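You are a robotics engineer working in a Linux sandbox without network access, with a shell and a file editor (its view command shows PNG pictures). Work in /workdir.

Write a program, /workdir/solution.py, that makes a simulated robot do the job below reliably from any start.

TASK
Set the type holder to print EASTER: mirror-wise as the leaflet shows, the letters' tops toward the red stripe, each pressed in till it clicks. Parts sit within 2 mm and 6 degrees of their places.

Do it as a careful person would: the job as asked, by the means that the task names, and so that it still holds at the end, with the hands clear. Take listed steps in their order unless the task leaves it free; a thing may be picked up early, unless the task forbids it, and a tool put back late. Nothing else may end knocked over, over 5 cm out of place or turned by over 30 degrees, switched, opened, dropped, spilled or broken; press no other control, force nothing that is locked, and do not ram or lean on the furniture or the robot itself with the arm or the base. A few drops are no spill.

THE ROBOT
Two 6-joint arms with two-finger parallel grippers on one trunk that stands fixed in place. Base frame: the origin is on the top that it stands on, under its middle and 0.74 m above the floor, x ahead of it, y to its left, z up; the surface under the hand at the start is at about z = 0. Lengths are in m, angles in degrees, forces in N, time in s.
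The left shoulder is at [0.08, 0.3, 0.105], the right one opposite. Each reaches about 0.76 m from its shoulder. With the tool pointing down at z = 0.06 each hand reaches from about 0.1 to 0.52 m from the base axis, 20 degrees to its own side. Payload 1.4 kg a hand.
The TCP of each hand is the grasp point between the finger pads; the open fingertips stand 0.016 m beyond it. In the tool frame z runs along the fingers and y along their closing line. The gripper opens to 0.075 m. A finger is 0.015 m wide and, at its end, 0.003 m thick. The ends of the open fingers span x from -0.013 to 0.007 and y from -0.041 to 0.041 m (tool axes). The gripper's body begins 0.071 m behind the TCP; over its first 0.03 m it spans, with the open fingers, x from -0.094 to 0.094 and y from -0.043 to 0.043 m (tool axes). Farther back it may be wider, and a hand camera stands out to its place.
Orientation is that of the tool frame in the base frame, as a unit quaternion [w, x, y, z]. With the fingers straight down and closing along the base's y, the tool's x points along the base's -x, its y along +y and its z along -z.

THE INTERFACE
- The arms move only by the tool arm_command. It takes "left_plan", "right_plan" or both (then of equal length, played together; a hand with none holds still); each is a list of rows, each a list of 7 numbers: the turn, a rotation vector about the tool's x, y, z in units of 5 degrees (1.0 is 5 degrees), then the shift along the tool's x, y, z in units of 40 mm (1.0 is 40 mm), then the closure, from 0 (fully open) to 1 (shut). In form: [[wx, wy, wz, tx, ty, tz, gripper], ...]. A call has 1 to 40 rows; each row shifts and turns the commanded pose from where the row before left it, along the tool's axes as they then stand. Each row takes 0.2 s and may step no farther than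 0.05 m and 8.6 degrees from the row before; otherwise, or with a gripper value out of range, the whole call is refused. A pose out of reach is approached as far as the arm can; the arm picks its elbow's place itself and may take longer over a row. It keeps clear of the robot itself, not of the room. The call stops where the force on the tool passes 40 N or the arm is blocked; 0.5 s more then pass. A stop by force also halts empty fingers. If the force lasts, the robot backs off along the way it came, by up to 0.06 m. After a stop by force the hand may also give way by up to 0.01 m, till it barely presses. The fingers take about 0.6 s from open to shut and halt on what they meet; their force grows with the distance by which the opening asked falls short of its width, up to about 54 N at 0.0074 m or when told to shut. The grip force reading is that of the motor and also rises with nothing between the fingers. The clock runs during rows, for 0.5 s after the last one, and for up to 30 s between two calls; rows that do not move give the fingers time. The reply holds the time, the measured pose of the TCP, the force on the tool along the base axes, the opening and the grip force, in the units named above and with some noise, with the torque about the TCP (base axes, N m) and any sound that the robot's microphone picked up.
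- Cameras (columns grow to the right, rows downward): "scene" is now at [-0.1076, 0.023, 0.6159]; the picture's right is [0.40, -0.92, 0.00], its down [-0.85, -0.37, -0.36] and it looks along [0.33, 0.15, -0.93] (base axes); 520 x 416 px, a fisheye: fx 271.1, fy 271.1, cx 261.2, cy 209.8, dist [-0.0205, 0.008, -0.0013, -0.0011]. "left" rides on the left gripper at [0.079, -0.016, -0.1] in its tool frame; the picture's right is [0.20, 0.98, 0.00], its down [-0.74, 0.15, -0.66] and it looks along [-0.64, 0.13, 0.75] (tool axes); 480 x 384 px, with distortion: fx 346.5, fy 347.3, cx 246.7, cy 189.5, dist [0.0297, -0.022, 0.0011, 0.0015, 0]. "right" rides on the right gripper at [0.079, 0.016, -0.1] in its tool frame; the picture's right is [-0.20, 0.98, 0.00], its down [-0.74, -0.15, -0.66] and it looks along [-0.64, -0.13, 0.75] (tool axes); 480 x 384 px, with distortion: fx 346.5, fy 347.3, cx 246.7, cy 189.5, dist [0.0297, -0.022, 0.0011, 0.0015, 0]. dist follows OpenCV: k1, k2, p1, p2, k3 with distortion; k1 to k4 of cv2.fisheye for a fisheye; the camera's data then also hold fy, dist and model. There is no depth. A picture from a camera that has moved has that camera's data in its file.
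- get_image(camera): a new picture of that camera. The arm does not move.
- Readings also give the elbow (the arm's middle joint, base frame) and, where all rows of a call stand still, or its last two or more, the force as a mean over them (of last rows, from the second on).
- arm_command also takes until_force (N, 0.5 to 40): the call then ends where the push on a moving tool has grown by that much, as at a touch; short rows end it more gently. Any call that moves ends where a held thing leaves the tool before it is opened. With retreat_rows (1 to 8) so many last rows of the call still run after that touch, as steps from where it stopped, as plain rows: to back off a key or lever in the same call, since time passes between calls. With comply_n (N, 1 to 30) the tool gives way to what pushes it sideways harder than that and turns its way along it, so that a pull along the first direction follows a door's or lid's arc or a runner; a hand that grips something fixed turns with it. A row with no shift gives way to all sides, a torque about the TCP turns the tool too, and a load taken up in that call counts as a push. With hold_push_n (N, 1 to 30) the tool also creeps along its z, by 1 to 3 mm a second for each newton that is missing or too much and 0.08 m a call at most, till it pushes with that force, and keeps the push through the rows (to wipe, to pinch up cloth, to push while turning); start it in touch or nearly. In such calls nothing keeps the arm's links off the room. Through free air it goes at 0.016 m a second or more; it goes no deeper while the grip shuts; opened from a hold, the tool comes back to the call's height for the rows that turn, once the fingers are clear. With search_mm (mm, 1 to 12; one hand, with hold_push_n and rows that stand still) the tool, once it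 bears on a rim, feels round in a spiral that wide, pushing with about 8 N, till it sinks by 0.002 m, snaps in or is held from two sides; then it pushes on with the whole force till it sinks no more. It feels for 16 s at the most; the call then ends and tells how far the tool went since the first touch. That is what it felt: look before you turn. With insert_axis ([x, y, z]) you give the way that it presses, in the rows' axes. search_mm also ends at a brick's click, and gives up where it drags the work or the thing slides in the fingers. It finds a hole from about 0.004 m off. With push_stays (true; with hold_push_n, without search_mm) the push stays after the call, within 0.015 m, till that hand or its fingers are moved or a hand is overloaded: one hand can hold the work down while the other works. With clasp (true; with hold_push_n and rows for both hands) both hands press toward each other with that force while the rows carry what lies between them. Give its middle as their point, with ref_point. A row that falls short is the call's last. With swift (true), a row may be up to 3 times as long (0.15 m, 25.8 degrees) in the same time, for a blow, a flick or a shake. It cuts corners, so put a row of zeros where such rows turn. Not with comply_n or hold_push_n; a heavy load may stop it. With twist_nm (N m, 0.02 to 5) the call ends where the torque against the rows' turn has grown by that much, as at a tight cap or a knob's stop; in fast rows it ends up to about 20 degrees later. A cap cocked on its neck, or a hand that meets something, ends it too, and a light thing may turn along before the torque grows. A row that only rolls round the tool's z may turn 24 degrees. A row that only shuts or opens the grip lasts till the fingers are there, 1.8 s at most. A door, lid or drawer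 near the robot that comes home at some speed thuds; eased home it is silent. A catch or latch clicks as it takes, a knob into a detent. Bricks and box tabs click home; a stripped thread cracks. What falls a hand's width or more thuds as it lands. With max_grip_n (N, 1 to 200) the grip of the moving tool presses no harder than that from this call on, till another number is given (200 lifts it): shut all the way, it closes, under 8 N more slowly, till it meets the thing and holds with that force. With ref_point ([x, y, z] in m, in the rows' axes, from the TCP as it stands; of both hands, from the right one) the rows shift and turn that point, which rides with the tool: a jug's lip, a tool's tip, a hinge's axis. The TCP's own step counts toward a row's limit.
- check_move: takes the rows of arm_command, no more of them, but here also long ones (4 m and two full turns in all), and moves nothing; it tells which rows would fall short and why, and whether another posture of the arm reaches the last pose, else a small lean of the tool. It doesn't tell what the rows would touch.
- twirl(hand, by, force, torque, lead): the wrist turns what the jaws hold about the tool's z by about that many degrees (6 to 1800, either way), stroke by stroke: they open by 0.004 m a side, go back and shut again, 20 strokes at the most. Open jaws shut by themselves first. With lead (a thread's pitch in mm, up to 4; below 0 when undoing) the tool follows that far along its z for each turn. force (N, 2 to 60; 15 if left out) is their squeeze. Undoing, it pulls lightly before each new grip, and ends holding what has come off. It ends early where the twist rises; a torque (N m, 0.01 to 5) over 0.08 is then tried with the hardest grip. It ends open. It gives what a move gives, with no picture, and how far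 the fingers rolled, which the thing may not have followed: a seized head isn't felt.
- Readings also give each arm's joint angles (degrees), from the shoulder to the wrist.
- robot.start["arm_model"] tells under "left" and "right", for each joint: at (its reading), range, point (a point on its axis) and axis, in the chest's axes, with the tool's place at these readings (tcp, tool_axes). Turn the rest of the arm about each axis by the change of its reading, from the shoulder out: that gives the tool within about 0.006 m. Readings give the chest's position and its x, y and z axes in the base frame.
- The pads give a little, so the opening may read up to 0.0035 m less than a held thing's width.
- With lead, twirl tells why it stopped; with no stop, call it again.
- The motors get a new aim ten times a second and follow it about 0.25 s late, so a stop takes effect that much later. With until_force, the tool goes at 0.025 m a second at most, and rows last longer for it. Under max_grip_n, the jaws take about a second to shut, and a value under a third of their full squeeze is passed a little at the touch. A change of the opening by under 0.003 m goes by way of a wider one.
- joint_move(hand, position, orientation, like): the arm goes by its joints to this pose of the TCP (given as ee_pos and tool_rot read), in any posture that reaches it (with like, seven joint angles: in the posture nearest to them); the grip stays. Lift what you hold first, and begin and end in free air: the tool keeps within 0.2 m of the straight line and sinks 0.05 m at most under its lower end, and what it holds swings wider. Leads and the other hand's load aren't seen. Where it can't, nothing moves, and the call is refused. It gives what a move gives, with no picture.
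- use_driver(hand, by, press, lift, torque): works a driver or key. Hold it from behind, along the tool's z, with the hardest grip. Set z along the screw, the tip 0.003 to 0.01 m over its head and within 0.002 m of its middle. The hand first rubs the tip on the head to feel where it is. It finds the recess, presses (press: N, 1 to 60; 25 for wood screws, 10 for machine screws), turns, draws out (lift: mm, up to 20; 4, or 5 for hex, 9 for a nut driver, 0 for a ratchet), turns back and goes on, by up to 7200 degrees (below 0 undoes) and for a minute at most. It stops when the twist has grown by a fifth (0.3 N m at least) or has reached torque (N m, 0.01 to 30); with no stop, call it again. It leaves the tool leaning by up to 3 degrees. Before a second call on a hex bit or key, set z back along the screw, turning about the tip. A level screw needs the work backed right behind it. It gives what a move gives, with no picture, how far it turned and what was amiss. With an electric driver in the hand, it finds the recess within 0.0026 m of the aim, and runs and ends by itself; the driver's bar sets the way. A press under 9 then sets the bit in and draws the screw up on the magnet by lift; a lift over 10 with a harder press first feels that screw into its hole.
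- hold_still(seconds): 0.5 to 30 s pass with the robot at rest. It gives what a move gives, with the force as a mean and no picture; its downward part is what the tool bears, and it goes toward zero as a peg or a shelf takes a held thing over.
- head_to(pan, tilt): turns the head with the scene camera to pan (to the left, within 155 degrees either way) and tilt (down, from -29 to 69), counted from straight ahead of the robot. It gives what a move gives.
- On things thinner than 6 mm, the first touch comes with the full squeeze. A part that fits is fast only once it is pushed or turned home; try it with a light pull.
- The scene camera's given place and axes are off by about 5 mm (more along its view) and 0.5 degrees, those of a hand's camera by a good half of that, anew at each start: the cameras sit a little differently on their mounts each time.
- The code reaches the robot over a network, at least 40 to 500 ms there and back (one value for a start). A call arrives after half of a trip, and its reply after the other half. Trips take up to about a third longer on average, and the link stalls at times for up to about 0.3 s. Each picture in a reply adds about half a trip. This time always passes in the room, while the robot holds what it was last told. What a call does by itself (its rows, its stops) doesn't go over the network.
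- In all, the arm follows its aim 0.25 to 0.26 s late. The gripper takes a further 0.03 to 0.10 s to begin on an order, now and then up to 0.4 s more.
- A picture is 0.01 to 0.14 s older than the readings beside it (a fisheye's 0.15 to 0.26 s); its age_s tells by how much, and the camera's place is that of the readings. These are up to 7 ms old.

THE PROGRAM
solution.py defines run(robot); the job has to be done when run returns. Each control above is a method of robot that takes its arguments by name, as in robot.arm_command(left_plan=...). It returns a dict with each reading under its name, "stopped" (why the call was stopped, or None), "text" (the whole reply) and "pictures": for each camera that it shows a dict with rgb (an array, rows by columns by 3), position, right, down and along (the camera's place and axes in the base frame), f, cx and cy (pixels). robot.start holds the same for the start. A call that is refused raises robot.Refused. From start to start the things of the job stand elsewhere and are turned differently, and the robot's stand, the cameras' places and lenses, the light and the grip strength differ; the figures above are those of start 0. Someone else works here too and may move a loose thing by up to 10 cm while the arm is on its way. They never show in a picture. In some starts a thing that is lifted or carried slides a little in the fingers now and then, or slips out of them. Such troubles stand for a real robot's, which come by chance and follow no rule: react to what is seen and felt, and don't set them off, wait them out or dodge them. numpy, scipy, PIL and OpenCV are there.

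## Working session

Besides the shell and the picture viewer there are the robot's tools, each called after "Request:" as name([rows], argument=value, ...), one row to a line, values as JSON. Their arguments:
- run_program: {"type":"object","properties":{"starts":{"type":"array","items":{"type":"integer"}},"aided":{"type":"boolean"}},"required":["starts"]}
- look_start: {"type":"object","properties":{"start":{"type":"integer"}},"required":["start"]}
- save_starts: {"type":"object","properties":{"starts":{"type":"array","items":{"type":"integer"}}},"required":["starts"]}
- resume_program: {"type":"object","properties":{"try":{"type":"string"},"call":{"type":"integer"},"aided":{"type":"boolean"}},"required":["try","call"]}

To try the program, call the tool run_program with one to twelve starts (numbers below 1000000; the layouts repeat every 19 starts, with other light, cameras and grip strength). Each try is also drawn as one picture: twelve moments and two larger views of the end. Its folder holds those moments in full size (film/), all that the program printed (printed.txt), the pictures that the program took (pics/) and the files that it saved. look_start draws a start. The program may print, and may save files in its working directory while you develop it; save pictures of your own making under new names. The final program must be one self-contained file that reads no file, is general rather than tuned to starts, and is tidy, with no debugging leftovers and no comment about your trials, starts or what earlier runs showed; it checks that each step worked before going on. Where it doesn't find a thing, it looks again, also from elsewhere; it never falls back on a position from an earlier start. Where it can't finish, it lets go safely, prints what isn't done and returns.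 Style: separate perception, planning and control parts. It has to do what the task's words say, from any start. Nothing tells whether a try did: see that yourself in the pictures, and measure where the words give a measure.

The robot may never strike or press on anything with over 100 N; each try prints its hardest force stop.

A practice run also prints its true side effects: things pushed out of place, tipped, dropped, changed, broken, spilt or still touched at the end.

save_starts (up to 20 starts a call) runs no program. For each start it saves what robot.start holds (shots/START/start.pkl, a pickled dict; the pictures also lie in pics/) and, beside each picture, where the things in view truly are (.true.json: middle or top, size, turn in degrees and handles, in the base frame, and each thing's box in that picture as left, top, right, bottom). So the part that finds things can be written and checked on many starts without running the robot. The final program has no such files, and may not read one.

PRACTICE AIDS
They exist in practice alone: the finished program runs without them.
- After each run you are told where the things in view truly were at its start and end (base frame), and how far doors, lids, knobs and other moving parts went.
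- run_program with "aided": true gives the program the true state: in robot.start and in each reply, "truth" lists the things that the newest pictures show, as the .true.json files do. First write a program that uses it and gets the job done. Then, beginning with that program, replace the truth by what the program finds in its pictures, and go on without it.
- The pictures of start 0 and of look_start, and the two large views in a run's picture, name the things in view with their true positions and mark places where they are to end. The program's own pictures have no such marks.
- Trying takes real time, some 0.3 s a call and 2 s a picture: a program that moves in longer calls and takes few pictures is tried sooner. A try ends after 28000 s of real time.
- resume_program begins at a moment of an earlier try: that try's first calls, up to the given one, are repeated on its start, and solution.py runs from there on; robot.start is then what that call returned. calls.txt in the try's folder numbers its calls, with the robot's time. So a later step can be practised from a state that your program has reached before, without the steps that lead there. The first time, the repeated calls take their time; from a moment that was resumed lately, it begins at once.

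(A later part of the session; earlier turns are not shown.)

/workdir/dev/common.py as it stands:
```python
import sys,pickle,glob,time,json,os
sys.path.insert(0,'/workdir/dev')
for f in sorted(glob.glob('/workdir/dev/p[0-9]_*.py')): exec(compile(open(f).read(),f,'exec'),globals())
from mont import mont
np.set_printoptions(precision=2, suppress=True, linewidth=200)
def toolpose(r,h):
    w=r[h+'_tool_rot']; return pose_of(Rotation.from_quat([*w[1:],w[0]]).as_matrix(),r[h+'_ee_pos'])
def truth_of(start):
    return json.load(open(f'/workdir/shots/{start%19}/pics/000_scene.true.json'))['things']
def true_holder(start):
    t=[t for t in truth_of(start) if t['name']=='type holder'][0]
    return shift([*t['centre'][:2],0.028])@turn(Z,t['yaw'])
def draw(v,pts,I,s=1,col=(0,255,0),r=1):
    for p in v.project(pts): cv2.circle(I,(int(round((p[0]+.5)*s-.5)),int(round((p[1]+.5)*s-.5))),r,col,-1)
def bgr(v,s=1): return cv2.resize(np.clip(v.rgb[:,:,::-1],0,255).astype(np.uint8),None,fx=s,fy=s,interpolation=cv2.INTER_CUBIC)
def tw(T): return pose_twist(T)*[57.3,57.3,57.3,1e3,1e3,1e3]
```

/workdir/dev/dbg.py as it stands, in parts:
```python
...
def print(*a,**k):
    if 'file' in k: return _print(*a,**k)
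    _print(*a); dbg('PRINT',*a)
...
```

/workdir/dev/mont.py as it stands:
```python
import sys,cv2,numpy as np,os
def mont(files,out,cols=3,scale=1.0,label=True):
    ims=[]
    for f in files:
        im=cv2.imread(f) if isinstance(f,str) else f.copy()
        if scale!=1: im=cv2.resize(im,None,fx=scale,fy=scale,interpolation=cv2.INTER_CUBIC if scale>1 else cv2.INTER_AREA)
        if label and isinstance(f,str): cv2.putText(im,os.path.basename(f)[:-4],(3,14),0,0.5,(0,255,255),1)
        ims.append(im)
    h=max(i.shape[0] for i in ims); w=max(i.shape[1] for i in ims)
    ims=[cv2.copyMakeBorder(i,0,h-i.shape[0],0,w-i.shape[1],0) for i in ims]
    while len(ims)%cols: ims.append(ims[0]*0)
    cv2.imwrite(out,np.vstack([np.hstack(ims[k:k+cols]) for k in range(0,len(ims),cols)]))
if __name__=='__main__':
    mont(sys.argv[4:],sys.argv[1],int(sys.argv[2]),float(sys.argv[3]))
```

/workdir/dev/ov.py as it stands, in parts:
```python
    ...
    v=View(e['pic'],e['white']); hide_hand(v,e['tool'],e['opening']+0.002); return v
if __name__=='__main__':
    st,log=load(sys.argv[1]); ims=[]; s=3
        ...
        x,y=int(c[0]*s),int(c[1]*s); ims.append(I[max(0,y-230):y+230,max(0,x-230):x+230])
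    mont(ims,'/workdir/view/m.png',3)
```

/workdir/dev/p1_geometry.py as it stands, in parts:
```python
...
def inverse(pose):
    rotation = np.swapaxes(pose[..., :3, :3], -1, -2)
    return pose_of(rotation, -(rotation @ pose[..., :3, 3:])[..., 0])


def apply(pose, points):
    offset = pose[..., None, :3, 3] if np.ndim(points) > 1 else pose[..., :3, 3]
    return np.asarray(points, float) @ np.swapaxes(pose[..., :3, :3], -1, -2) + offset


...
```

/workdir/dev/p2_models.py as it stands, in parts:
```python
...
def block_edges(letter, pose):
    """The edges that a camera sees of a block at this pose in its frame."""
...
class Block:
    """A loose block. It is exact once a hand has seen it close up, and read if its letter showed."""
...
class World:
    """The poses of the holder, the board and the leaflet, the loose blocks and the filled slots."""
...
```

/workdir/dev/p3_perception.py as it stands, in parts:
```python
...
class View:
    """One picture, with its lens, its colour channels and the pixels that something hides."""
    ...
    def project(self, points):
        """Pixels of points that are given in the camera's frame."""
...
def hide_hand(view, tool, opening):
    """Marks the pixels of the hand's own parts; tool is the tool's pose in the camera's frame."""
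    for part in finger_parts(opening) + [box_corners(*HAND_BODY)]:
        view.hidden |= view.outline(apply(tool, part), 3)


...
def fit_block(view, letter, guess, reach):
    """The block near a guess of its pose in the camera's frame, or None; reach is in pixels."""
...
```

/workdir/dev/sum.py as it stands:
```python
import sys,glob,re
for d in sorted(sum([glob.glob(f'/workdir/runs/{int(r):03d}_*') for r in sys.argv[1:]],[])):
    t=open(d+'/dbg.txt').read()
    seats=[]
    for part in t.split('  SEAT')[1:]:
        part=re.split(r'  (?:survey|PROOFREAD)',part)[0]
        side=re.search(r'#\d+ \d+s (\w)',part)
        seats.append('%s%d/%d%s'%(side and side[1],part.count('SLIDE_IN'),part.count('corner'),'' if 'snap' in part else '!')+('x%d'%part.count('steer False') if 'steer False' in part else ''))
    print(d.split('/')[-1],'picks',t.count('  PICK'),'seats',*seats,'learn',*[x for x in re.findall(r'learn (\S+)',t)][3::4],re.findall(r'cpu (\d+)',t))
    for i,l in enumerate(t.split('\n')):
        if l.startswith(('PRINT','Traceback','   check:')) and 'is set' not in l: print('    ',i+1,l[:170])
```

View /workdir/runs/012_start2/film.png

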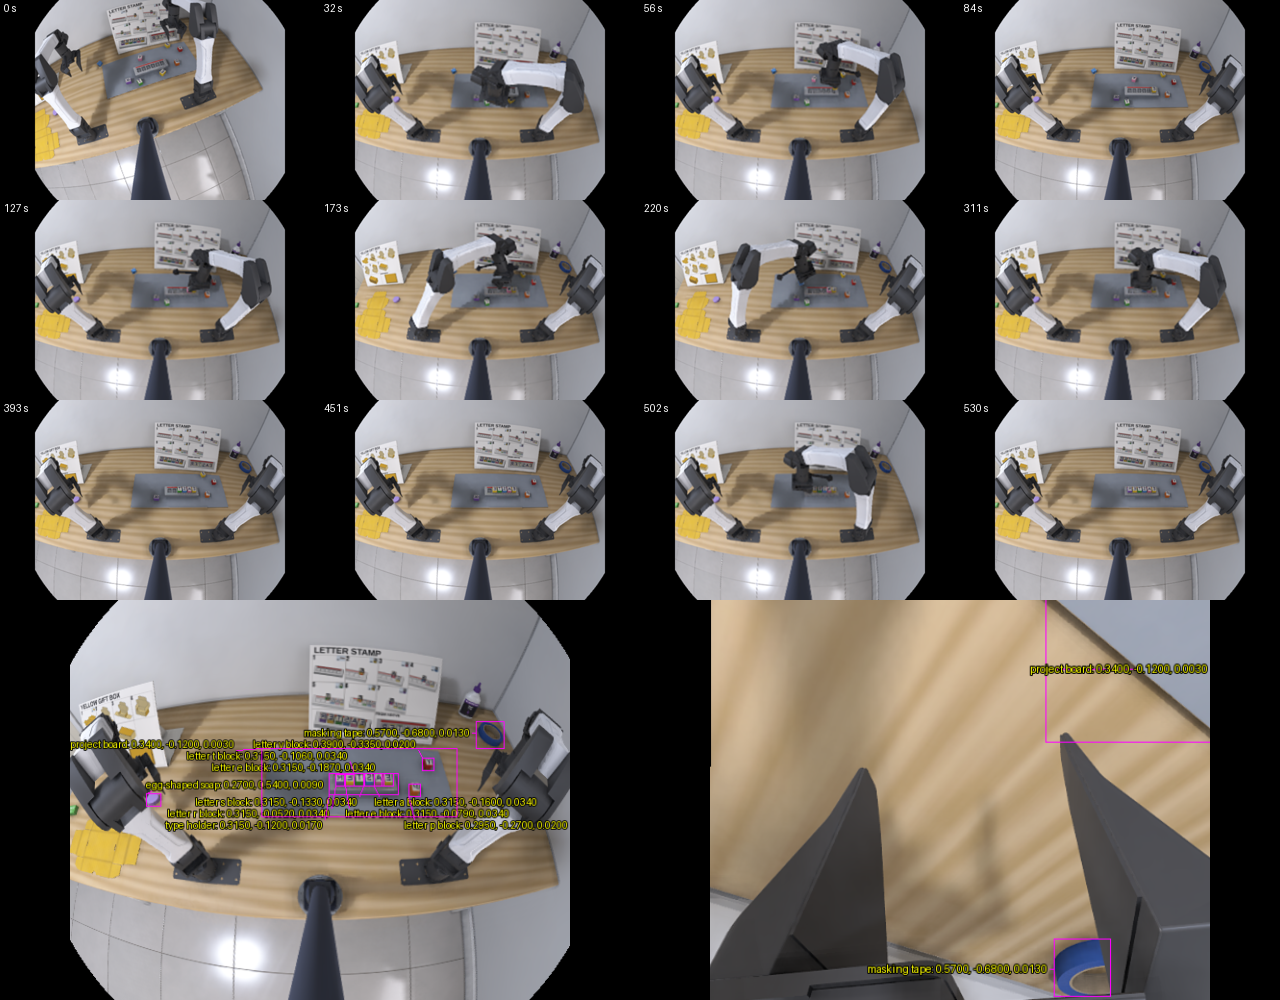

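```bash
cd /workdir; awk 'NR>=22 && NR<=160' runs/012_start1/dbg.txt | grep -v "^    #\|travel\|holder\|learn" | cut -c1-170
cat > dev/ov2.py <<'E'
from common import *
def load(run): return pickle.load(open(glob.glob(f'/workdir/runs/{run}/log.pkl')[0],'rb'))
def entry(log,n): return [e for e in log if e['n']==n and e['side']!='truth'][0]
def world_of(e): return World(**{**e['world'],'blocks':[Block(**b) for b in e['world']['blocks']]})
def view_of(e):
    v=View(e['pic'],e['white']); hide_hand(v,e['tool'],e['opening']+0.002); return v
def crop(I,c,s,h=200):
    x,y=int(c[0]*s),int(c[1]*s); I=cv2.copyMakeBorder(I,h,h,h,h,0); x=np.clip(x,0,I.shape[1]-2*h); y=np.clip(y,0,I.shape[0]-2*h); return I[y:y+2*h,x:x+2*h].copy()
if __name__=='__main__':
    # RUN:n:letter ...
    ims=[]; s=3
    for a in sys.argv[1:]:
        run,n,l=a.split(':'); st,log=load(run); e=entry(log,int(n)); v=view_of(e); I=bgr(v,s); w=world_of(e)
        if e['load'] and e['load']['letter']==l: P=e['load']['pose']
        else:
            tool=e['camera']@e['tool']; bs=[b for b in w.blocks if b.letter==l]; P=inverse(e['camera'])@min(bs,key=lambda b:np.linalg.norm(b.place-tool[:3,3])).pose
        b=fit_block(v,l,P,8); print(a,b and (round(b.quality,2),b.read,tw(inverse(P)@b.pose)))
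        draw(v,apply(P,block_edges(l,P).points),I,s,(255,0,0))
        if b: draw(v,apply(b.pose,block_edges(l,b.pose).points),I,s)
        I=crop(I,v.project(P[:3,3]),s,170); cv2.putText(I,n,(3,16),0,0.6,(0,0,255),2); ims.append(I)
    mont(ims,'/workdir/view/m.png',4)
E
cd dev; python3 ov2.py 012_start0:26:E 012_start1:{50,54,56,72,74,92,119}:E
```

```text
  FIND E 
   #23 seen E?1.80[ -4.5  78.5  -1.7 202.   57.1  11.8]
   #26 seen E?1.89[ -3.8 177.7  -0.6 199.   55.7  13.6]
   #29 seen E?1.74[179.7   1.4   3.9 198.2  58.5  14.7]
  PICK E 0
  CALIBRATE 
   #46 follow E ('0.73', False) [-6.9  2.9  3.3  0.7 -2.3  1.4]
   #48 follow E ('0.71', False) [-0.9  1.2  3.2  0.4  0.5  0.1]
   #50 follow E ('0.62', False) [-2.7 -0.5 -8.7 -0.5  4.3 -1.1]
   #52 follow E ('0.66', False) [-1.5 -3.  -1.8  2.1 -0.  -0.9]
   #54 follow E ('0.67', False) [-0.8 -1.7 -1.4  0.3 -0.2 -0.5]
   #56 follow E ('0.69', False) [ -0.6   5.4 -15.3  -3.1   0.9   0.7]
PRINT Setback with the E: the E is not where it was
  survey [-89.9 325.  -66.5] True True E(209,56) E(346,241) A(392,-56) R(427,-106) Y(396,-281) S(382,-8) P(301,-218) T(269,-61) S(538,-597)
  FIND E 
   #63 seen E?1.92[ -2.9  86.2   0.  198.9  52.4  13.7]
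   #66 seen E?1.85[ -1.2  92.3   1.4 198.5  52.7  11.6]
   #69 seen E?1.94[ -2.1 177.    3.5 199.4  52.3  13.9]
  PICK E 0
   #72 follow E ('0.67', False) [-3.   3.9  4.9  0.4 -1.3  2.6]
   #74 follow E None
PRINT Setback with the E: the E is not where it was
  survey [-89.9 325.1 -66.5] True True E(209,56) E(346,241) R(427,-106) A(392,-56) Y(396,-281) S(382,-8) P(301,-218) T(269,-61) S(538,-602) R(683,-552)
  FIND E 
   #81 seen E?1.85[ 125.8   -1.3 -125.8  195.2   52.6   12.4]
   #84 seen E?1.92[-126.4   -2.6 -126.7  198.9   53.9   13.9]
   #89 seen E?1.88[-126.4   -4.5 -127.3  200.6   55.8   13.9]
  PICK E 0
   #92 follow E None
PRINT Setback with the E: the E is not where it was
  survey [-89.9 325.  -66.4] True True E(209,56) E(346,241) A(392,-56) R(427,-106) Y(396,-281) S(382,-8) P(301,-218) T(269,-61) S(543,-592) R(683,-552)
  FIND E 
   #99 seen E?1.87[  5.  -92.1  -1.  197.3  56.4  12.4] T+2.31[  0.   -0.2 179.2 271.8 -58.4  18.9]
   #102 seen E?1.95[ -1.8  90.    0.7 199.1  55.6  14.2]
   #105 seen E?1.89[178.6   3.5   5.  198.6  56.2  12.2]
  PICK E 0
   #110 follow E ('0.72', False) [ 1.8  4.1 -1.1 -5.9 -4.   0.4]
   #112 follow E ('0.69', False) [-2.  -0.6 -0.   0.5  1.  -0.3]
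   #114 follow E ('0.71', False) [-1.7 -0.2  0.9  2.9  0.9  2.4]
   #116 follow E ('0.76', False) [ 1.8 -1.5  1.1  0.5 -0.7  0.2]
  DELIVER 0
   #119 follow E ('0.87', False) [ -0.9 -35.6   1.7  -0.6   0.8  -3. ]
  PUT_DOWN  
   #122 follow E ('0.93', False) [-0.  -0.6  0.9  0.7 -0.   0. ]
   #122 seen
PRINT Setback with the E: the E slipped out of the fingers
  survey [-89.8 325.1 -66.4] True True E(287,-18) E(346,241) R(427,-106) A(392,-56) Y(396,-281) S(382,-8) P(301,-218) T(269,-59) S(565,-577) S(535,-605)
  FIND E 
   #131 seen E?1.89[-121.8   10.6  121.2  270.   -18.4   20.2] A+2.26[  0.1   1.3  34.1 391.2 -59.6  19.9]
   #134 seen E?1.90[-122.5   10.6  119.8  270.6  -15.9   20.8] T+1.97[ -0.3   0.6 178.8 270.9 -62.   19.6] A+2.29[  0.6   0.3  32.9 392.1 -59.8  20.8]
   #137 seen E?1.94[ -7.6 -95.   -9.7 272.4 -18.9  19.1]
012_start0:26:E None
012_start1:50:E (np.float64(0.61), False, array([-1.21,  1.6 ,  2.75,  0.04,  1.35,  0.11]))
012_start1:54:E (np.float64(0.66), False, array([-0.8 , -1.72, -1.48,  0.26, -0.26, -0.49]))
012_start1:56:E None
012_start1:72:E (np.float64(0.62), False, array([-4.64,  3.91,  3.02,  0.48,  0.53,  1.69]))
012_start1:74:E (np.float64(0.59), False, array([-0.44,  2.53,  3.86,  2.19,  1.26,  0.82]))
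012_start1:92:E None
012_start1:119:E None
```

View /workdir/view/m.png

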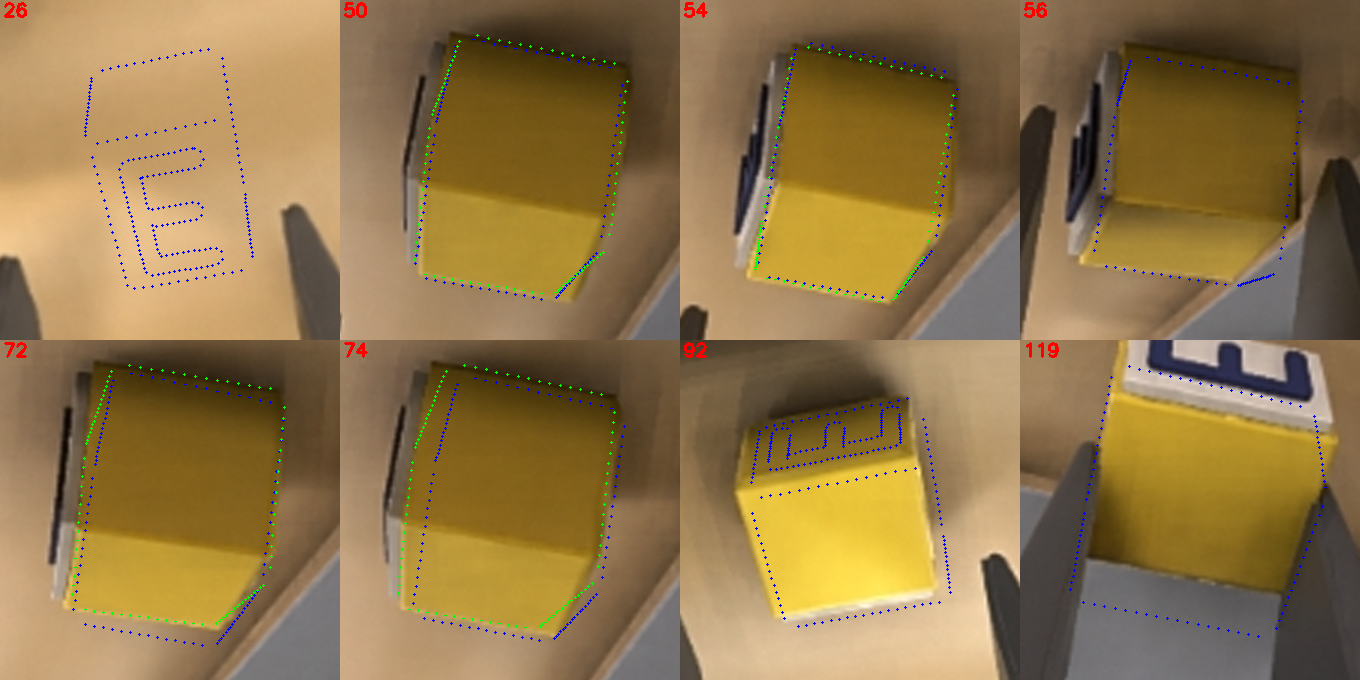

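Request:
run_program(starts=[3,7,8,10,17])

```text
start 3: the program ran to its end; ended at 457 s after 280 calls; force stops 0; side effects: none; picture: runs/013_start3/film.png
truly, at the start (base frame, m): letter e block middle [0.247, 0.107, 0.02], turned -70.0 degrees; letter a block middle [0.451, -0.292, 0.02], turned 148.0 degrees; letter s block middle [0.391, -0.185, 0.02], turned -101.0 degrees; letter t block middle [0.44, -0.038, 0.02], turned 154.0 degrees; letter e block middle [0.226, 0.157, 0.02], turned 106.0 degrees; letter r block middle [0.187, -0.134, 0.011], turned 165.0 degrees; letter y block middle [0.39, -0.335, 0.02], turned -90.0 degrees; letter p block middle [0.295, -0.27, 0.02], turned -90.0 degrees; project board middle [0.34, -0.12, 0.003], turned -90.0 degrees; type holder middle [0.315, -0.12, 0.017], turned -90.0 degrees; letter stamp leaflet middle [0.609, -0.133, 0.133], turned -95.0 degrees; egg-shaped soap middle [0.27, 0.54, 0.009], turned -170.0 degrees; glue bottle middle [0.68, -0.6, 0.088], turned -110.0 degrees
truly, at the end (base frame, m): letter e block middle [0.315, -0.079, 0.034], turned -90.0 degrees; letter a block middle [0.315, -0.16, 0.034], turned -89.0 degrees; letter s block middle [0.315, -0.133, 0.034], turned -90.0 degrees; letter t block middle [0.315, -0.106, 0.034], turned -89.0 degrees; letter e block middle [0.315, -0.187, 0.034], turned -89.0 degrees; letter r block middle [0.315, -0.052, 0.034], turned -90.0 degrees; egg-shaped soap middle [0.27, 0.54, 0.009], turned -170.0 degrees; letter p block middle [0.295, -0.27, 0.02], turned -90.0 degrees; letter y block middle [0.39, -0.335, 0.02], turned -90.0 degrees; type holder middle [0.315, -0.12, 0.017], turned -90.0 degrees; project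 board middle [0.34, -0.12, 0.003], turned -90.0 degrees; masking tape middle [0.57, -0.68, 0.013], turned 110.0 degrees
EASTER is set: each letter clicked in and was seen in its slot.

start 7: the program ran to its end; ended at 677 s after 364 calls; force stops 0; side effects: none; picture: runs/013_start7/film.png
truly, at the start (base frame, m): letter e block middle [0.382, 0.083, 0.02], turned 30.0 degrees; letter a block middle [0.37, -0.176, 0.02], turned 78.0 degrees; letter s block middle [0.374, -0.009, 0.02], turned -20.0 degrees; letter t block middle [0.368, -0.241, 0.02], turned -56.0 degrees; letter e block middle [0.374, -0.099, 0.02], turned -167.0 degrees; letter r block middle [0.427, 0.182, 0.016], turned 79.0 degrees; letter y block middle [0.34, -0.285, 0.02], turned -90.0 degrees; letter p block middle [0.245, -0.22, 0.02], turned -90.0 degrees; project board middle [0.29, -0.07, 0.003], turned -90.0 degrees; type holder middle [0.265, -0.07, 0.017], turned -90.0 degrees; letter stamp leaflet middle [0.556, -0.06, 0.133], turned -91.0 degrees; glue bottle middle [0.63, -0.55, 0.088], turned -110.0 degrees; egg-shaped soap middle [0.22, 0.59, 0.009], turned -170.0 degrees
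truly, at the end (base frame, m): letter e block middle [0.264, -0.137, 0.034], turned -90.0 degrees; letter a block middle [0.264, -0.11, 0.034], turned -90.0 degrees; letter s block middle [0.264, -0.083, 0.034], turned -90.0 degrees; letter t block middle [0.264, -0.056, 0.034], turned -90.0 degrees; letter e block middle [0.264, -0.029, 0.034], turned -90.0 degrees; letter r block middle [0.264, -0.002, 0.034], turned -90.0 degrees; letter y block middle [0.34, -0.285, 0.02], turned -90.0 degrees; letter p block middle [0.245, -0.22, 0.02], turned -90.0 degrees; masking tape middle [0.52, -0.63, 0.013], turned 110.0 degrees; type holder middle [0.264, -0.07, 0.017], turned -90.0 degrees; project board middle [0.29, -0.07, 0.003], turned -90.0 degrees; glue bottle middle [0.63, -0.55, 0.088], turned -110.0 degrees
Setback with the E: a place is out of the left arm's reach
Setback with the E: a place is out of the left arm's reach
EASTER is set: each letter clicked in and was seen in its slot.

start 8: the program ran to its end; ended at 632 s after 375 calls; force stops 0; side effects: none; picture: runs/013_start8/film.png
truly, at the start (base frame, m): letter e block middle [0.191, 0.133, 0.02], turned 74.0 degrees; letter s block middle [0.34, -0.141, 0.02], turned -106.0 degrees; letter t block middle [0.15, -0.015, 0.011], turned 13.0 degrees; letter e block middle [0.217, 0.209, 0.014], turned 176.0 degrees; letter r block middle [0.377, 0.049, 0.02], turned 60.0 degrees; letter y block middle [0.34, -0.335, 0.02], turned -90.0 degrees; letter stamp leaflet middle [0.553, -0.191, 0.133], turned -90.0 degrees; letter p block middle [0.245, -0.27, 0.02], turned -90.0 degrees; project board middle [0.29, -0.12, 0.003], turned -90.0 degrees; type holder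 middle [0.265, -0.12, 0.017], turned -90.0 degrees; egg-shaped soap middle [0.22, 0.54, 0.009], turned -170.0 degrees; glue bottle middle [0.63, -0.6, 0.088], turned -110.0 degrees
truly, at the end (base frame, m): letter e block middle [0.264, -0.187, 0.034], turned -91.0 degrees; letter a block middle [0.265, -0.16, 0.034], turned -90.0 degrees; letter s block middle [0.265, -0.133, 0.034], turned -90.0 degrees; letter t block middle [0.265, -0.106, 0.034], turned -90.0 degrees; letter e block middle [0.265, -0.079, 0.034], turned -90.0 degrees; letter r block middle [0.265, -0.052, 0.034], turned -91.0 degrees; letter y block middle [0.34, -0.335, 0.02], turned -90.0 degrees; letter p block middle [0.245, -0.27, 0.02], turned -90.0 degrees; type holder middle [0.265, -0.12, 0.017], turned -90.0 degrees; project board middle [0.29, -0.12, 0.003], turned -90.0 degrees; masking tape middle [0.52, -0.68, 0.013], turned 110.0 degrees; letter stamp leaflet middle [0.553, -0.191, 0.133], turned -90.0 degrees; glue bottle middle [0.63, -0.6, 0.088], turned -110.0 degrees
Setback with the S: the S is not where it was
EASTER is set: each letter clicked in and was seen in its slot.

start 10: the program ran to its end; ended at 3116 s after 1931 calls; force stops 0; side effects: none; picture: runs/013_start10/film.png
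truly, at the start (base frame, m): letter e block middle [0.352, 0.018, 0.02], turned 47.0 degrees; letter a block middle [0.248, -0.084, 0.02], turned 54.0 degrees; letter s block middle [0.386, -0.063, 0.02], turned -43.0 degrees; letter t block middle [0.142, -0.309, 0.014], turned 142.0 degrees; letter e block middle [0.228, 0.118, 0.018], turned 43.0 degrees; letter r block middle [0.346, 0.075, 0.02], turned 121.0 degrees; letter y block middle [0.39, -0.385, 0.02], turned -90.0 degrees; letter p block middle [0.295, -0.32, 0.02], turned -90.0 degrees; project board middle [0.34, -0.17, 0.003], turned -90.0 degrees; type holder middle [0.315, -0.17, 0.017], turned -90.0 degrees; letter stamp leaflet middle [0.582, -0.158, 0.133], turned -93.0 degrees
truly, at the end (base frame, m): letter e block middle [0.315, -0.238, 0.034], turned -89.0 degrees; letter a block middle [0.315, -0.211, 0.034], turned -90.0 degrees; letter s block middle [0.315, -0.184, 0.034], turned 90.0 degrees; letter t block middle [0.142, -0.309, 0.014], turned 142.0 degrees; letter e block middle [0.315, -0.13, 0.034], turned -89.0 degrees; letter r block middle [0.315, -0.103, 0.034], turned -89.0 degrees; egg-shaped soap middle [0.27, 0.49, 0.009], turned -170.0 degrees; letter p block middle [0.295, -0.32, 0.02], turned -90.0 degrees; letter y block middle [0.39, -0.385, 0.02], turned -90.0 degrees; type holder middle [0.315, -0.171, 0.017], turned -90.0 degrees; project board middle [0.34, -0.17, 0.003], turned -90.0 degrees
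Setback with the A: the A does not show well in the fingers
Setback with the A: the A does not show well in the fingers
Setback with the A: the A does not show well in the fingers
Setback with the A: the A does not show well in the fingers
Setback with the A: the A does not show well in the fingers
Setback with the A: the A does not show well in the fingers
Setback with the A: the A does not show well in the fingers
Setback with the A: the A does not show well in the fingers
Setback with the T: no hand can take the T
Setback with the T: no hand can take the T
Setback with the T: the T is not where it was
Setback with the T: no hand can take the T
Setback with the T: no hand can take the T
Setback with the T: no hand can take the T
Setback with the T: no hand can take the T
Setback with the T: no hand can take the T
Setback with the T: the T is not where it was
Setback with the T: no hand can take the T
Setback with the T: no hand can take the T
Setback with the T: the T is not where it was
Setback with the E: the E is not where it was
Setback with the T: no T is to be seen
Setback with the T: no T is to be seen
Setback with the T: no T is to be seen
Setback with the T: the T is not where it was
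Setback with the T: no T is to be seen
Setback with the T: no T is to be seen
Setback with the T: no T is to be seen
Setback with the T: no T is to be seen
Setback with the T: no T is to be seen
Setback with the T: no T is to be seen
Setback with the T: no T is to be seen
Setback with the T: no T is to be seen
Not done: letter 4 (T), not set.

start 17: the program ran to its end; ended at 1205 s after 550 calls; force stops 0; side effects: none; picture: runs/013_start17/film.png
truly, at the start (base frame, m): letter e block middle [0.109, 0.061, 0.017], turned -116.0 degrees; letter a block middle [0.351, -0.244, 0.02], turned 148.0 degrees; letter s block middle [0.098, -0.041, 0.011], turned 164.0 degrees; letter t block middle [0.277, -0.123, 0.02], turned 31.0 degrees; letter e block middle [0.348, -0.071, 0.02], turned 96.0 degrees; letter r block middle [0.125, 0.009, 0.02], turned 119.0 degrees; letter y block middle [0.29, -0.335, 0.02], turned -90.0 degrees; letter stamp leaflet middle [0.493, -0.157, 0.133], turned -89.0 degrees; letter p block middle [0.195, -0.27, 0.02], turned -90.0 degrees; project board middle [0.24, -0.12, 0.003], turned -90.0 degrees; type holder middle [0.215, -0.12, 0.017], turned -90.0 degrees; egg-shaped soap middle [0.17, 0.54, 0.009], turned -170.0 degrees; glue bottle middle [0.58, -0.6, 0.088], turned -110.0 degrees; masking tape middle [0.47, -0.68, 0.013], turned 110.0 degrees
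truly, at the end (base frame, m): letter e block middle [0.216, -0.079, 0.034], turned -90.0 degrees; letter a block middle [0.215, -0.16, 0.034], turned -90.0 degrees; letter s block middle [0.215, -0.133, 0.034], turned -90.0 degrees; letter t block middle [0.216, -0.106, 0.034], turned -90.0 degrees; letter e block middle [0.215, -0.187, 0.034], turned -90.0 degrees; letter r block middle [0.216, -0.052, 0.034], turned -90.0 degrees; letter y block middle [0.29, -0.335, 0.02], turned -90.0 degrees; letter p block middle [0.195, -0.27, 0.02], turned -90.0 degrees; type holder middle [0.216, -0.12, 0.017], turned -90.0 degrees; masking tape middle [0.47, -0.68, 0.013], turned 110.0 degrees; project board middle [0.24, -0.12, 0.003], turned -90.0 degrees; glue bottle middle [0.58, -0.6, 0.088], turned -110.0 degrees; letter stamp leaflet middle [0.493, -0.157, 0.133], turned -89.0 degrees
Setback with the S: the S is not where it was
Setback with the S: the S is not where it was
Setback with the S: the S is not where it was
Setback with the S: the S is not where it was
Setback with the S: the S is not where it was
Setback with the S: the S is not where it was
Setback with the S: the S is not where it was
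Setback with the S: the S is not where it was
Setback with the S: the S is not where it was
Setback with the S: the S is not where it was
Setback with the S: the S is not where it was
EASTER is set: each letter clicked in and was seen in its slot.
```

```bash
cd /workdir; python3 dev/sum.py 13
```

```text
013_start10 picks 25 seats r1/3 r0/0! r0/0! r0/0! r0/0! r0/0! r0/0! r0/0! r0/0! r1/2 r1/2 r1/3 r2/5 learn 1.27 0.69 ['312']
     133 PRINT Setback with the A: the A does not show well in the fingers
     150 PRINT Setback with the A: the A does not show well in the fingers
     186 PRINT Setback with the A: the A does not show well in the fingers
     198 PRINT Setback with the A: the A does not show well in the fingers
     234 PRINT Setback with the A: the A does not show well in the fingers
     246 PRINT Setback with the A: the A does not show well in the fingers
     284 PRINT Setback with the A: the A does not show well in the fingers
     296 PRINT Setback with the A: the A does not show well in the fingers
     377    check: right hand would fall short: row 4, 5, 6, 7, 8, 9, 10, 11, 12 (row 4: the arm would meet the robot's body; short by 0.002 m and 6.0 degrees; another posture of 
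     379    check: right hand would fall short: row 4, 5, 6, 7, 8 (row 4: the arm would meet the robot's body; short by 0.001 m and 5.0 degrees; no clear posture reaches the last 
     411    check: right hand would fall short: row 7, 8, 9 (row 7: the arm would meet the robot's body; short by 0.004 m and 1.0 degrees; no clear posture reaches the last pose f
     413 PRINT Setback with the T: no hand can take the T
     430    check: right hand would fall short: row 4, 5, 6, 7, 8, 9, 10, 11, 12 (row 4: the arm would meet the robot's body; short by 0.002 m and 5.0 degrees; another posture of 
     432    check: right hand would fall short: row 4, 5, 6, 7, 8 (row 4: the arm would meet the robot's body; short by 0.001 m and 5.0 degrees; no clear posture reaches the last 
     447    check: right hand would fall short: row 5, 6, 7, 8, 9, 10, 11, 12, 13, 15, 17, 18 (row 5: the arm would meet the robot's body; short by 0.003 m and 4.0 degrees; anothe
     449    check: right hand would fall short: row 7, 8, 9 (row 7: the arm would meet the robot's body; short by 0.003 m and 1.0 degrees; no clear posture reaches the last pose f
     451    check: right hand would fall short: row 7, 8, 9, 10, 11, 12, 17, 18 (row 7: the arm would meet the robot's body; short by 0.003 m and 7.0 degrees; another posture of t
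     453 PRINT Setback with the T: no hand can take the T
     469    check: right hand would fall short: row 4, 5, 6, 7, 8, 9, 10, 11, 12 (row 4: the arm would meet the robot's body; short by 0.001 m and 5.0 degrees; another posture of 
     471    check: right hand would fall short: row 4, 5, 6, 7, 8 (row 4: the arm would meet the robot's body; short by 0.001 m and 4.0 degrees; no clear posture reaches the last 
     487    check: right hand would fall short: row 7, 8, 9 (row 7: the arm would meet the robot's body; short by 0.004 m and 1.0 degrees; no clear posture reaches the last pose f
     493 PRINT Setback with the T: the T is not where it was
     510    check: right hand would fall short: row 4, 5, 6, 7, 8, 9, 10, 11, 12 (row 4: the arm would meet the robot's body; short by 0.001 m and 3.0 degrees; another posture of 
     512    check: right hand would fall short: row 4, 5, 6, 7, 8 (row 4: the arm would meet the robot's body; short by 0.0 m and 4.0 degrees; no clear posture reaches the last po
     527    check: right hand would fall short: row 5, 6, 7, 8, 9, 10, 11, 12, 13, 17, 18 (row 5: the arm would meet the robot's body; short by 0.004 m and 7.0 degrees; another po
     529    check: right hand would fall short: row 8, 9 (row 8: the arm would meet the robot's body; short by 0.024 m and 4.0 degrees; no clear posture reaches the last pose from
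     531    check: right hand would fall short: row 5, 6, 7, 9, 10, 11, 12, 17, 18 (row 5: the arm would meet the robot's body; short by 0.003 m and 5.0 degrees; another posture o
     533 PRINT Setback with the T: no hand can take the T
     549    check: right hand would fall short: row 4, 5, 6, 7, 8, 9, 10, 11, 12 (row 4: the arm would meet the robot's body; short by 0.002 m and 5.0 degrees; another posture of 
     551    check: right hand would fall short: row 4, 5, 6, 7, 8 (row 4: the arm would meet the robot's body; short by 0.001 m and 5.0 degrees; no clear posture reaches the last 
     567    check: right hand would fall short: row 5, 6, 7, 8, 9, 10, 11, 12, 13, 15, 17, 18 (row 5: the arm would meet the robot's body; short by 0.003 m and 7.0 degrees; anothe
     569    check: right hand would fall short: row 8, 9 (row 8: the arm would meet the robot's body; short by 0.024 m and 4.0 degrees; no clear posture reaches the last pose from
     571    check: right hand would fall short: row 5, 6, 7, 9, 11, 12, 17, 18 (row 5: the arm would meet the robot's body; short by 0.002 m and 4.0 degrees; another posture of th
     573 PRINT Setback with the T: no hand can take the T
     589    check: right hand would fall short: row 4, 5, 6, 7, 8, 9, 10, 11, 12 (row 4: the arm would meet the robot's body; short by 0.002 m and 6.0 degrees; another posture of 
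     591    check: right hand would fall short: row 4, 5, 6, 7, 8 (row 4: the arm would meet the robot's body; short by 0.001 m and 5.0 degrees; no clear posture reaches the last 
     607    check: right hand would fall short: row 7, 8, 9, 10, 11, 12, 13, 14, 15, 17, 18 (row 7: the arm would meet the robot's body; short by 0.003 m and 6.0 degrees; another 
     609    check: right hand would fall short: row 7, 8, 9 (row 7: the arm would meet the robot's body; short by 0.003 m and 1.0 degrees; no clear posture reaches the last pose f
     611 PRINT Setback with the T: no hand can take the T
     628    check: right hand would fall short: row 4, 5, 6, 7, 8, 9, 10, 11, 12 (row 4: the arm would meet the robot's body; short by 0.001 m and 4.0 degrees; another posture of 
     630    check: right hand would fall short: row 4, 5, 6, 7, 8 (row 4: the arm would meet the robot's body; short by 0.001 m and 4.0 degrees; no clear posture reaches the last 
     646    check: right hand would fall short: row 5, 6, 7, 8, 9, 10, 11, 12, 13, 15, 17, 18 (row 5: the arm would meet the robot's body; short by 0.004 m and 7.0 degrees; anothe
     648    check: right hand would fall short: row 7, 8, 9 (row 7: the arm would meet the robot's body; short by 0.005 m and 1.0 degrees; no clear posture reaches the last pose f
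     650    check: right hand would fall short: row 5, 6, 7, 9, 10, 11, 12, 17, 18 (row 5: the arm would meet the robot's body; short by 0.004 m and 6.0 degrees; another posture o
     652 PRINT Setback with the T: no hand can take the T
     668    check: right hand would fall short: row 4, 5, 6, 7, 8, 9, 10, 11, 12 (row 4: the arm would meet the robot's body; short by 0.003 m and 6.0 degrees; another posture of 
     670    check: right hand would fall short: row 4, 5, 6, 7, 8 (row 4: the arm would meet the robot's body; short by 0.002 m and 6.0 degrees; no clear posture reaches the last 
     686    check: right hand would fall short: row 7, 8, 9, 10, 11, 12, 13, 14, 16, 17 (row 7: the arm would meet the robot's body; short by 0.003 m and 7.0 degrees; another post
     688    check: right hand would fall short: row 7, 8, 9 (row 7: the arm would meet the robot's body; short by 0.003 m and 1.0 degrees; no clear posture reaches the last pose f
     690 PRINT Setback with the T: no hand can take the T
     707    check: right hand would fall short: row 4, 5, 6, 7, 8, 9, 10, 11, 12 (row 4: the arm would meet the robot's body; short by 0.002 m and 6.0 degrees; another posture of 
     709    check: right hand would fall short: row 4, 5, 6, 7, 8 (row 4: the arm would meet the robot's body; short by 0.001 m and 5.0 degrees; no clear posture reaches the last 
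     724    check: right hand would fall short: row 7, 8, 9, 10, 11, 12, 13, 14, 15, 17, 18 (row 7: the arm would meet the robot's body; short by 0.002 m and 4.0 degrees; another 
     726    check: right hand would fall short: row 8, 9 (row 8: the arm would meet the robot's body; short by 0.024 m and 4.0 degrees; no clear posture reaches the last pose from
     731 PRINT Setback with the T: the T is not where it was
     747    check: right hand would fall short: row 5, 6, 7, 8, 9, 10, 11, 12 (row 5: the arm would meet the robot's body; short by 0.001 m and 7.0 degrees; another posture of the
     749    check: right hand would fall short: row 4, 5, 6, 7, 8 (row 4: the arm would meet the robot's body; short by 0.0 m and 3.0 degrees; no clear posture reaches the last po
     765    check: right hand would fall short: row 7, 8, 9, 10, 11, 12, 13, 14, 16, 17 (row 7: the arm would meet the robot's body; short by 0.004 m and 7.0 degrees; another post
     767    check: right hand would fall short: row 7, 8, 9 (row 7: the arm would meet the robot's body; short by 0.003 m and 1.0 degrees; no clear posture reaches the last pose f
     769 PRINT Setback with the T: no hand can take the T
     786    check: right hand would fall short: row 4, 5, 6, 7, 8, 9, 10, 11, 12 (row 4: the arm would meet the robot's body; short by 0.002 m and 5.0 degrees; another posture of 
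     788    check: right hand would fall short: row 4, 5, 6, 7, 8 (row 4: the arm would meet the robot's body; short by 0.001 m and 5.0 degrees; no clear posture reaches the last 
     804    check: right hand would fall short: row 7, 8, 9, 10, 11, 12, 13, 14, 15, 17, 18 (row 7: the arm would meet the robot's body; short by 0.002 m and 3.0 degrees; another 
     806    check: right hand would fall short: row 8, 9 (row 8: the arm would meet the robot's body; short by 0.024 m and 4.0 degrees; no clear posture reaches the last pose from
     808 PRINT Setback with the T: no hand can take the T
     825    check: right hand would fall short: row 4, 5, 6, 7, 8, 9, 10, 11, 12 (row 4: the arm would meet the robot's body; short by 0.001 m and 3.0 degrees; another posture of 
     827    check: right hand would fall short: row 4, 5, 6, 7, 8 (row 4: the arm would meet the robot's body; short by 0.0 m and 4.0 degrees; no clear posture reaches the last po
     843    check: right hand would fall short: row 7, 8, 9, 10, 11, 12, 13, 14, 15, 17, 18 (row 7: the arm would meet the robot's body; short by 0.003 m and 6.0 degrees; another 
     845    check: right hand would fall short: row 8, 9 (row 8: the arm would meet the robot's body; short by 0.023 m and 4.0 degrees; no clear posture reaches the last pose from
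     851 PRINT Setback with the T: the T is not where it was
     871 PRINT Setback with the E: the E is not where it was
     1141    check: right hand would fall short: row 5, 6, 7, 8, 9, 10, 11, 12 (row 5: the arm would meet the robot's body; short by 0.002 m and 7.0 degrees; another posture of the
     1143    check: right hand would fall short: row 5, 6, 7, 8 (row 5: the arm would meet the robot's body; short by 0.001 m and 6.0 degrees; no clear posture reaches the last pos
     1145    check: right hand would fall short: row 5, 6, 7, 8, 9, 10, 11, 12, 13, 14, 16 (row 5: the arm would meet the robot's body; short by 0.002 m and 7.0 degrees; no clear p
     1172    check: right hand would fall short: row 17, 18 (row 17: the arm would meet the robot's body; short by 0.004 m and 0.0 degrees; no clear posture reaches the last pose f
     1226 PRINT Setback with the T: no T is to be seen
     1243    check: right hand would fall short: row 4, 5, 6, 7, 8, 9, 10, 11, 12 (row 4: the arm would meet the robot's body; short by 0.001 m and 3.0 degrees; another posture of 
     1245    check: right hand would fall short: row 4, 5, 6, 7, 8 (row 4: the arm would meet the robot's body; short by 0.001 m and 3.0 degrees; no clear posture reaches the last 
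     1247    check: right hand would fall short: row 5, 6, 7, 8, 9, 10, 11, 12, 13, 14, 16 (row 5: the arm would meet the robot's body; short by 0.003 m and 7.0 degrees; no clear p
     1249    check: right hand would fall short: row 5, 6 (row 5: the arm would meet the robot's body; short by 0.001 m and 5.0 degrees; no clear posture reaches the last pose from
     1277    check: right hand would fall short: row 18 (row 18: the arm would meet the robot's body; short by 0.029 m and 2.0 degrees; no clear posture reaches the last pose from 
     1313    check: left hand would fall short: row 13 (row 13: the arm would meet the robot's body; short by 0.005 m and 1.0 degrees; no clear posture reaches the last pose from h
     1315    check: left hand would fall short: row 15, 16 (row 15: the arm would meet the robot's body; short by 0.008 m and 3.0 degrees; no clear posture reaches the last pose fr
     1331 PRINT Setback with the T: no T is to be seen
     1347    check: right hand would fall short: row 4, 5, 6, 7, 8, 9, 10, 11, 12 (row 4: the arm would meet the robot's body; short by 0.002 m and 6.0 degrees; another posture of 
     1349    check: right hand would fall short: row 4, 5, 6, 7, 8 (row 4: the arm would meet the robot's body; short by 0.001 m and 5.0 degrees; no clear posture reaches the last 
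     1351    check: right hand would fall short: row 4, 5, 6, 7, 8, 9, 10, 11, 12, 13, 14, 16 (row 4: the arm would meet the robot's body; short by 0.002 m and 5.0 degrees; no clea
     1377    check: right hand would fall short: row 17, 18 (row 17: the arm would meet the robot's body; short by 0.004 m and 0.0 degrees; no clear posture reaches the last pose f
     1430 PRINT Setback with the T: no T is to be seen
     1446    check: right hand would fall short: row 4, 5, 6, 7, 8, 9, 10, 11, 12 (row 4: the arm would meet the robot's body; short by 0.003 m and 7.0 degrees; another posture of 
     1448    check: right hand would fall short: row 4, 5, 6, 7, 8 (row 4: the arm would meet the robot's body; short by 0.002 m and 6.0 degrees; no clear posture reaches the last 
     1463    check: right hand would fall short: row 7, 8, 9, 10, 11, 12, 13, 14, 15, 17, 18 (row 7: the arm would meet the robot's body; short by 0.003 m and 6.0 degrees; another 
     1465    check: right hand would fall short: row 7, 8, 9 (row 7: the arm would meet the robot's body; short by 0.003 m and 1.0 degrees; no clear posture reaches the last pose f
     1470 PRINT Setback with the T: the T is not where it was
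     1486    check: right hand would fall short: row 5, 6, 7, 8, 9, 10, 11, 12 (row 5: the arm would meet the robot's body; short by 0.002 m and 7.0 degrees; another posture of the
     1488    check: right hand would fall short: row 4, 5, 6, 7, 8 (row 4: the arm would meet the robot's body; short by 0.001 m and 3.0 degrees; no clear posture reaches the last 
     1490    check: right hand would fall short: row 5, 6, 7, 8, 9, 10, 11, 12, 13, 14, 16 (row 5: the arm would meet the robot's body; short by 0.003 m and 7.0 degrees; another po
     1492    check: right hand would fall short: row 5, 6 (row 5: the arm would meet the robot's body; short by 0.002 m and 5.0 degrees; no clear posture reaches the last pose from
     1519    check: right hand would fall short: row 17, 18 (row 17: the arm would meet the robot's body; short by 0.005 m and 0.0 degrees; no clear posture reaches the last pose f
     1521    check: right hand would fall short: row 17 (row 17: the arm would meet the robot's body; short by 0.004 m and 0.0 degrees; no clear posture reaches the last pose from 
     1574 PRINT Setback with the T: no T is to be seen
     1590    check: right hand would fall short: row 5, 6, 7, 8, 9, 10, 11, 12 (row 5: the arm would meet the robot's body; short by 0.002 m and 6.0 degrees; another posture of the
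     1592    check: right hand would fall short: row 5, 6, 7, 8 (row 5: the arm would meet the robot's body; short by 0.001 m and 6.0 degrees; no clear posture reaches the last pos
     1594    check: right hand would fall short: row 5, 6, 7, 8, 9, 10, 11, 12, 13, 14, 16 (row 5: the arm would meet the robot's body; short by 0.002 m and 5.0 degrees; another po
     1620    check: right hand would fall short: row 18 (row 18: the arm would meet the robot's body; short by 0.028 m and 2.0 degrees; no clear posture reaches the last pose from 
     1672 PRINT Setback with the T: no T is to be seen
     1688    check: right hand would fall short: row 5, 6, 7, 8, 9, 10, 11, 12 (row 5: the arm would meet the robot's body; short by 0.003 m and 7.0 degrees; another posture of the
     1690    check: right hand would fall short: row 4, 5, 6, 7, 8 (row 4: the arm would meet the robot's body; short by 0.001 m and 3.0 degrees; no clear posture reaches the last 
     1692    check: right hand would fall short: row 5, 6, 7, 8, 9, 10, 11, 12, 13, 14, 16 (row 5: the arm would meet the robot's body; short by 0.003 m and 7.0 degrees; another po
     1719    check: right hand would fall short: row 17, 18 (row 17: the arm would meet the robot's body; short by 0.004 m and 0.0 degrees; no clear posture reaches the last pose f
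     1769 PRINT Setback with the T: no T is to be seen
     1786    check: right hand would fall short: row 5, 6, 7, 8, 9, 10, 11, 12 (row 5: the arm would meet the robot's body; short by 0.003 m and 7.0 degrees; another posture of the
     1788    check: right hand would fall short: row 5, 6, 7, 8 (row 5: the arm would meet the robot's body; short by 0.002 m and 6.0 degrees; no clear posture reaches the last pos
     1790    check: right hand would fall short: row 5, 6, 7, 8, 9, 10, 11, 12, 13, 14, 16 (row 5: the arm would meet the robot's body; short by 0.003 m and 7.0 degrees; another po
     1792    check: right hand would fall short: row 5, 6 (row 5: the arm would meet the robot's body; short by 0.002 m and 5.0 degrees; no clear posture reaches the last pose from
     1818    check: right hand would fall short: row 17, 18 (row 17: the arm would meet the robot's body; short by 0.004 m and 0.0 degrees; no clear posture reaches the last pose f
     1820    check: right hand would fall short: row 17 (row 17: the arm would meet the robot's body; short by 0.004 m and 0.0 degrees; no clear posture reaches the last pose from 
     1869 PRINT Setback with the T: no T is to be seen
     1885    check: right hand would fall short: row 5, 6, 7, 8, 9, 10, 11, 12 (row 5: the arm would meet the robot's body; short by 0.002 m and 7.0 degrees; another posture of the
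     1887    check: right hand would fall short: row 5, 6, 7, 8 (row 5: the arm would meet the robot's body; short by 0.001 m and 6.0 degrees; no clear posture reaches the last pos
     1889    check: right hand would fall short: row 5, 6, 7, 8, 9, 10, 11, 12, 13, 14, 16 (row 5: the arm would meet the robot's body; short by 0.002 m and 7.0 degrees; no clear p
     1891    check: right hand would fall short: row 5, 6 (row 5: the arm would meet the robot's body; short by 0.001 m and 5.0 degrees; no clear posture reaches the last pose from
     1917    check: right hand would fall short: row 17, 18 (row 17: the arm would meet the robot's body; short by 0.004 m and 0.0 degrees; no clear posture reaches the last pose f
     1952    check: left hand would fall short: row 13 (row 13: the arm would meet the robot's body; short by 0.003 m and 1.0 degrees; no clear posture reaches the last pose from h
     1954    check: left hand would fall short: row 15, 16 (row 15: the arm would meet the robot's body; short by 0.007 m and 2.0 degrees; no clear posture reaches the last pose fr
     1971 PRINT Setback with the T: no T is to be seen
     1987    check: right hand would fall short: row 5, 6, 7, 8, 9, 10, 11, 12 (row 5: the arm would meet the robot's body; short by 0.002 m and 7.0 degrees; another posture of the
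     1989    check: right hand would fall short: row 5, 6, 7, 8 (row 5: the arm would meet the robot's body; short by 0.001 m and 6.0 degrees; no clear posture reaches the last pos
     1991    check: right hand would fall short: row 5, 6, 7, 8, 9, 10, 11, 12, 13, 14, 16 (row 5: the arm would meet the robot's body; short by 0.003 m and 7.0 degrees; another po
     1993    check: right hand would fall short: row 5, 6 (row 5: the arm would meet the robot's body; short by 0.002 m and 5.0 degrees; no clear posture reaches the last pose from
     2020    check: right hand would fall short: row 18 (row 18: the arm would meet the robot's body; short by 0.029 m and 2.0 degrees; no clear posture reaches the last pose from 
     2072 PRINT Setback with the T: no T is to be seen
     2088    check: right hand would fall short: row 5, 6, 7, 8, 9, 10, 11, 12 (row 5: the arm would meet the robot's body; short by 0.002 m and 7.0 degrees; another posture of the
     2090    check: right hand would fall short: row 4, 5, 6, 7, 8 (row 4: the arm would meet the robot's body; short by 0.0 m and 3.0 degrees; no clear posture reaches the last po
     2092    check: right hand would fall short: row 5, 6, 7, 8, 9, 10, 11, 12, 13, 14, 16 (row 5: the arm would meet the robot's body; short by 0.002 m and 7.0 degrees; no clear p
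     2119    check: right hand would fall short: row 18 (row 18: the arm would meet the robot's body; short by 0.029 m and 2.0 degrees; no clear posture reaches the last pose from 
     2170 PRINT Setback with the T: no T is to be seen
     2186    check: right hand would fall short: row 4, 5, 6, 7, 8, 9, 10, 11, 12 (row 4: the arm would meet the robot's body; short by 0.003 m and 6.0 degrees; another posture of 
     2188    check: right hand would fall short: row 4, 5, 6, 7, 8 (row 4: the arm would meet the robot's body; short by 0.002 m and 6.0 degrees; no clear posture reaches the last 
     2190    check: right hand would fall short: row 4, 5, 6, 7, 8, 9, 10, 11, 12, 13, 14, 16 (row 4: the arm would meet the robot's body; short by 0.003 m and 6.0 degrees; another
     2217    check: right hand would fall short: row 18 (row 18: the arm would meet the robot's body; short by 0.029 m and 2.0 degrees; no clear posture reaches the last pose from 
     2269 PRINT Setback with the T: no T is to be seen
     2292 PRINT Not done: letter 4 (T), not set.
013_start17 picks 21 seats r1/3 r1/2 r1/2 r1/3 r1/2 r1/2 learn 0.73 1.01 ['151']
     173 PRINT Setback with the S: the S is not where it was
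     194 PRINT Setback with the S: the S is not where it was
     214 PRINT Setback with the S: the S is not where it was
     234 PRINT Setback with the S: the S is not where it was
     254 PRINT Setback with the S: the S is not where it was
     274 PRINT Setback with the S: the S is not where it was
     294 PRINT Setback with the S: the S is not where it was
     314 PRINT Setback with the S: the S is not where it was
     334 PRINT Setback with the S: the S is not where it was
     354 PRINT Setback with the S: the S is not where it was
     374 PRINT Setback with the S: the S is not where it was
013_start3 picks 7 seats r1/3 r1/3 r1/3 r1/3 r1/3 r1/3 learn 0.51 ['46']
013_start7 picks 9 seats l0/0! l0/0! r1/4 r1/2 r1/3 r1/2 r1/3 l1/3 learn 0.67 0.68 ['54']
     69 PRINT Setback with the E: a place is out of the left arm's reach
     83 PRINT Setback with the E: a place is out of the left arm's reach
013_start8 picks 11 seats r1/2 r1/2 r1/3 r1/2 r1/3 l1/2 learn 0.72 1.01 ['60']
     134 PRINT Setback with the S: the S is not where it was
```

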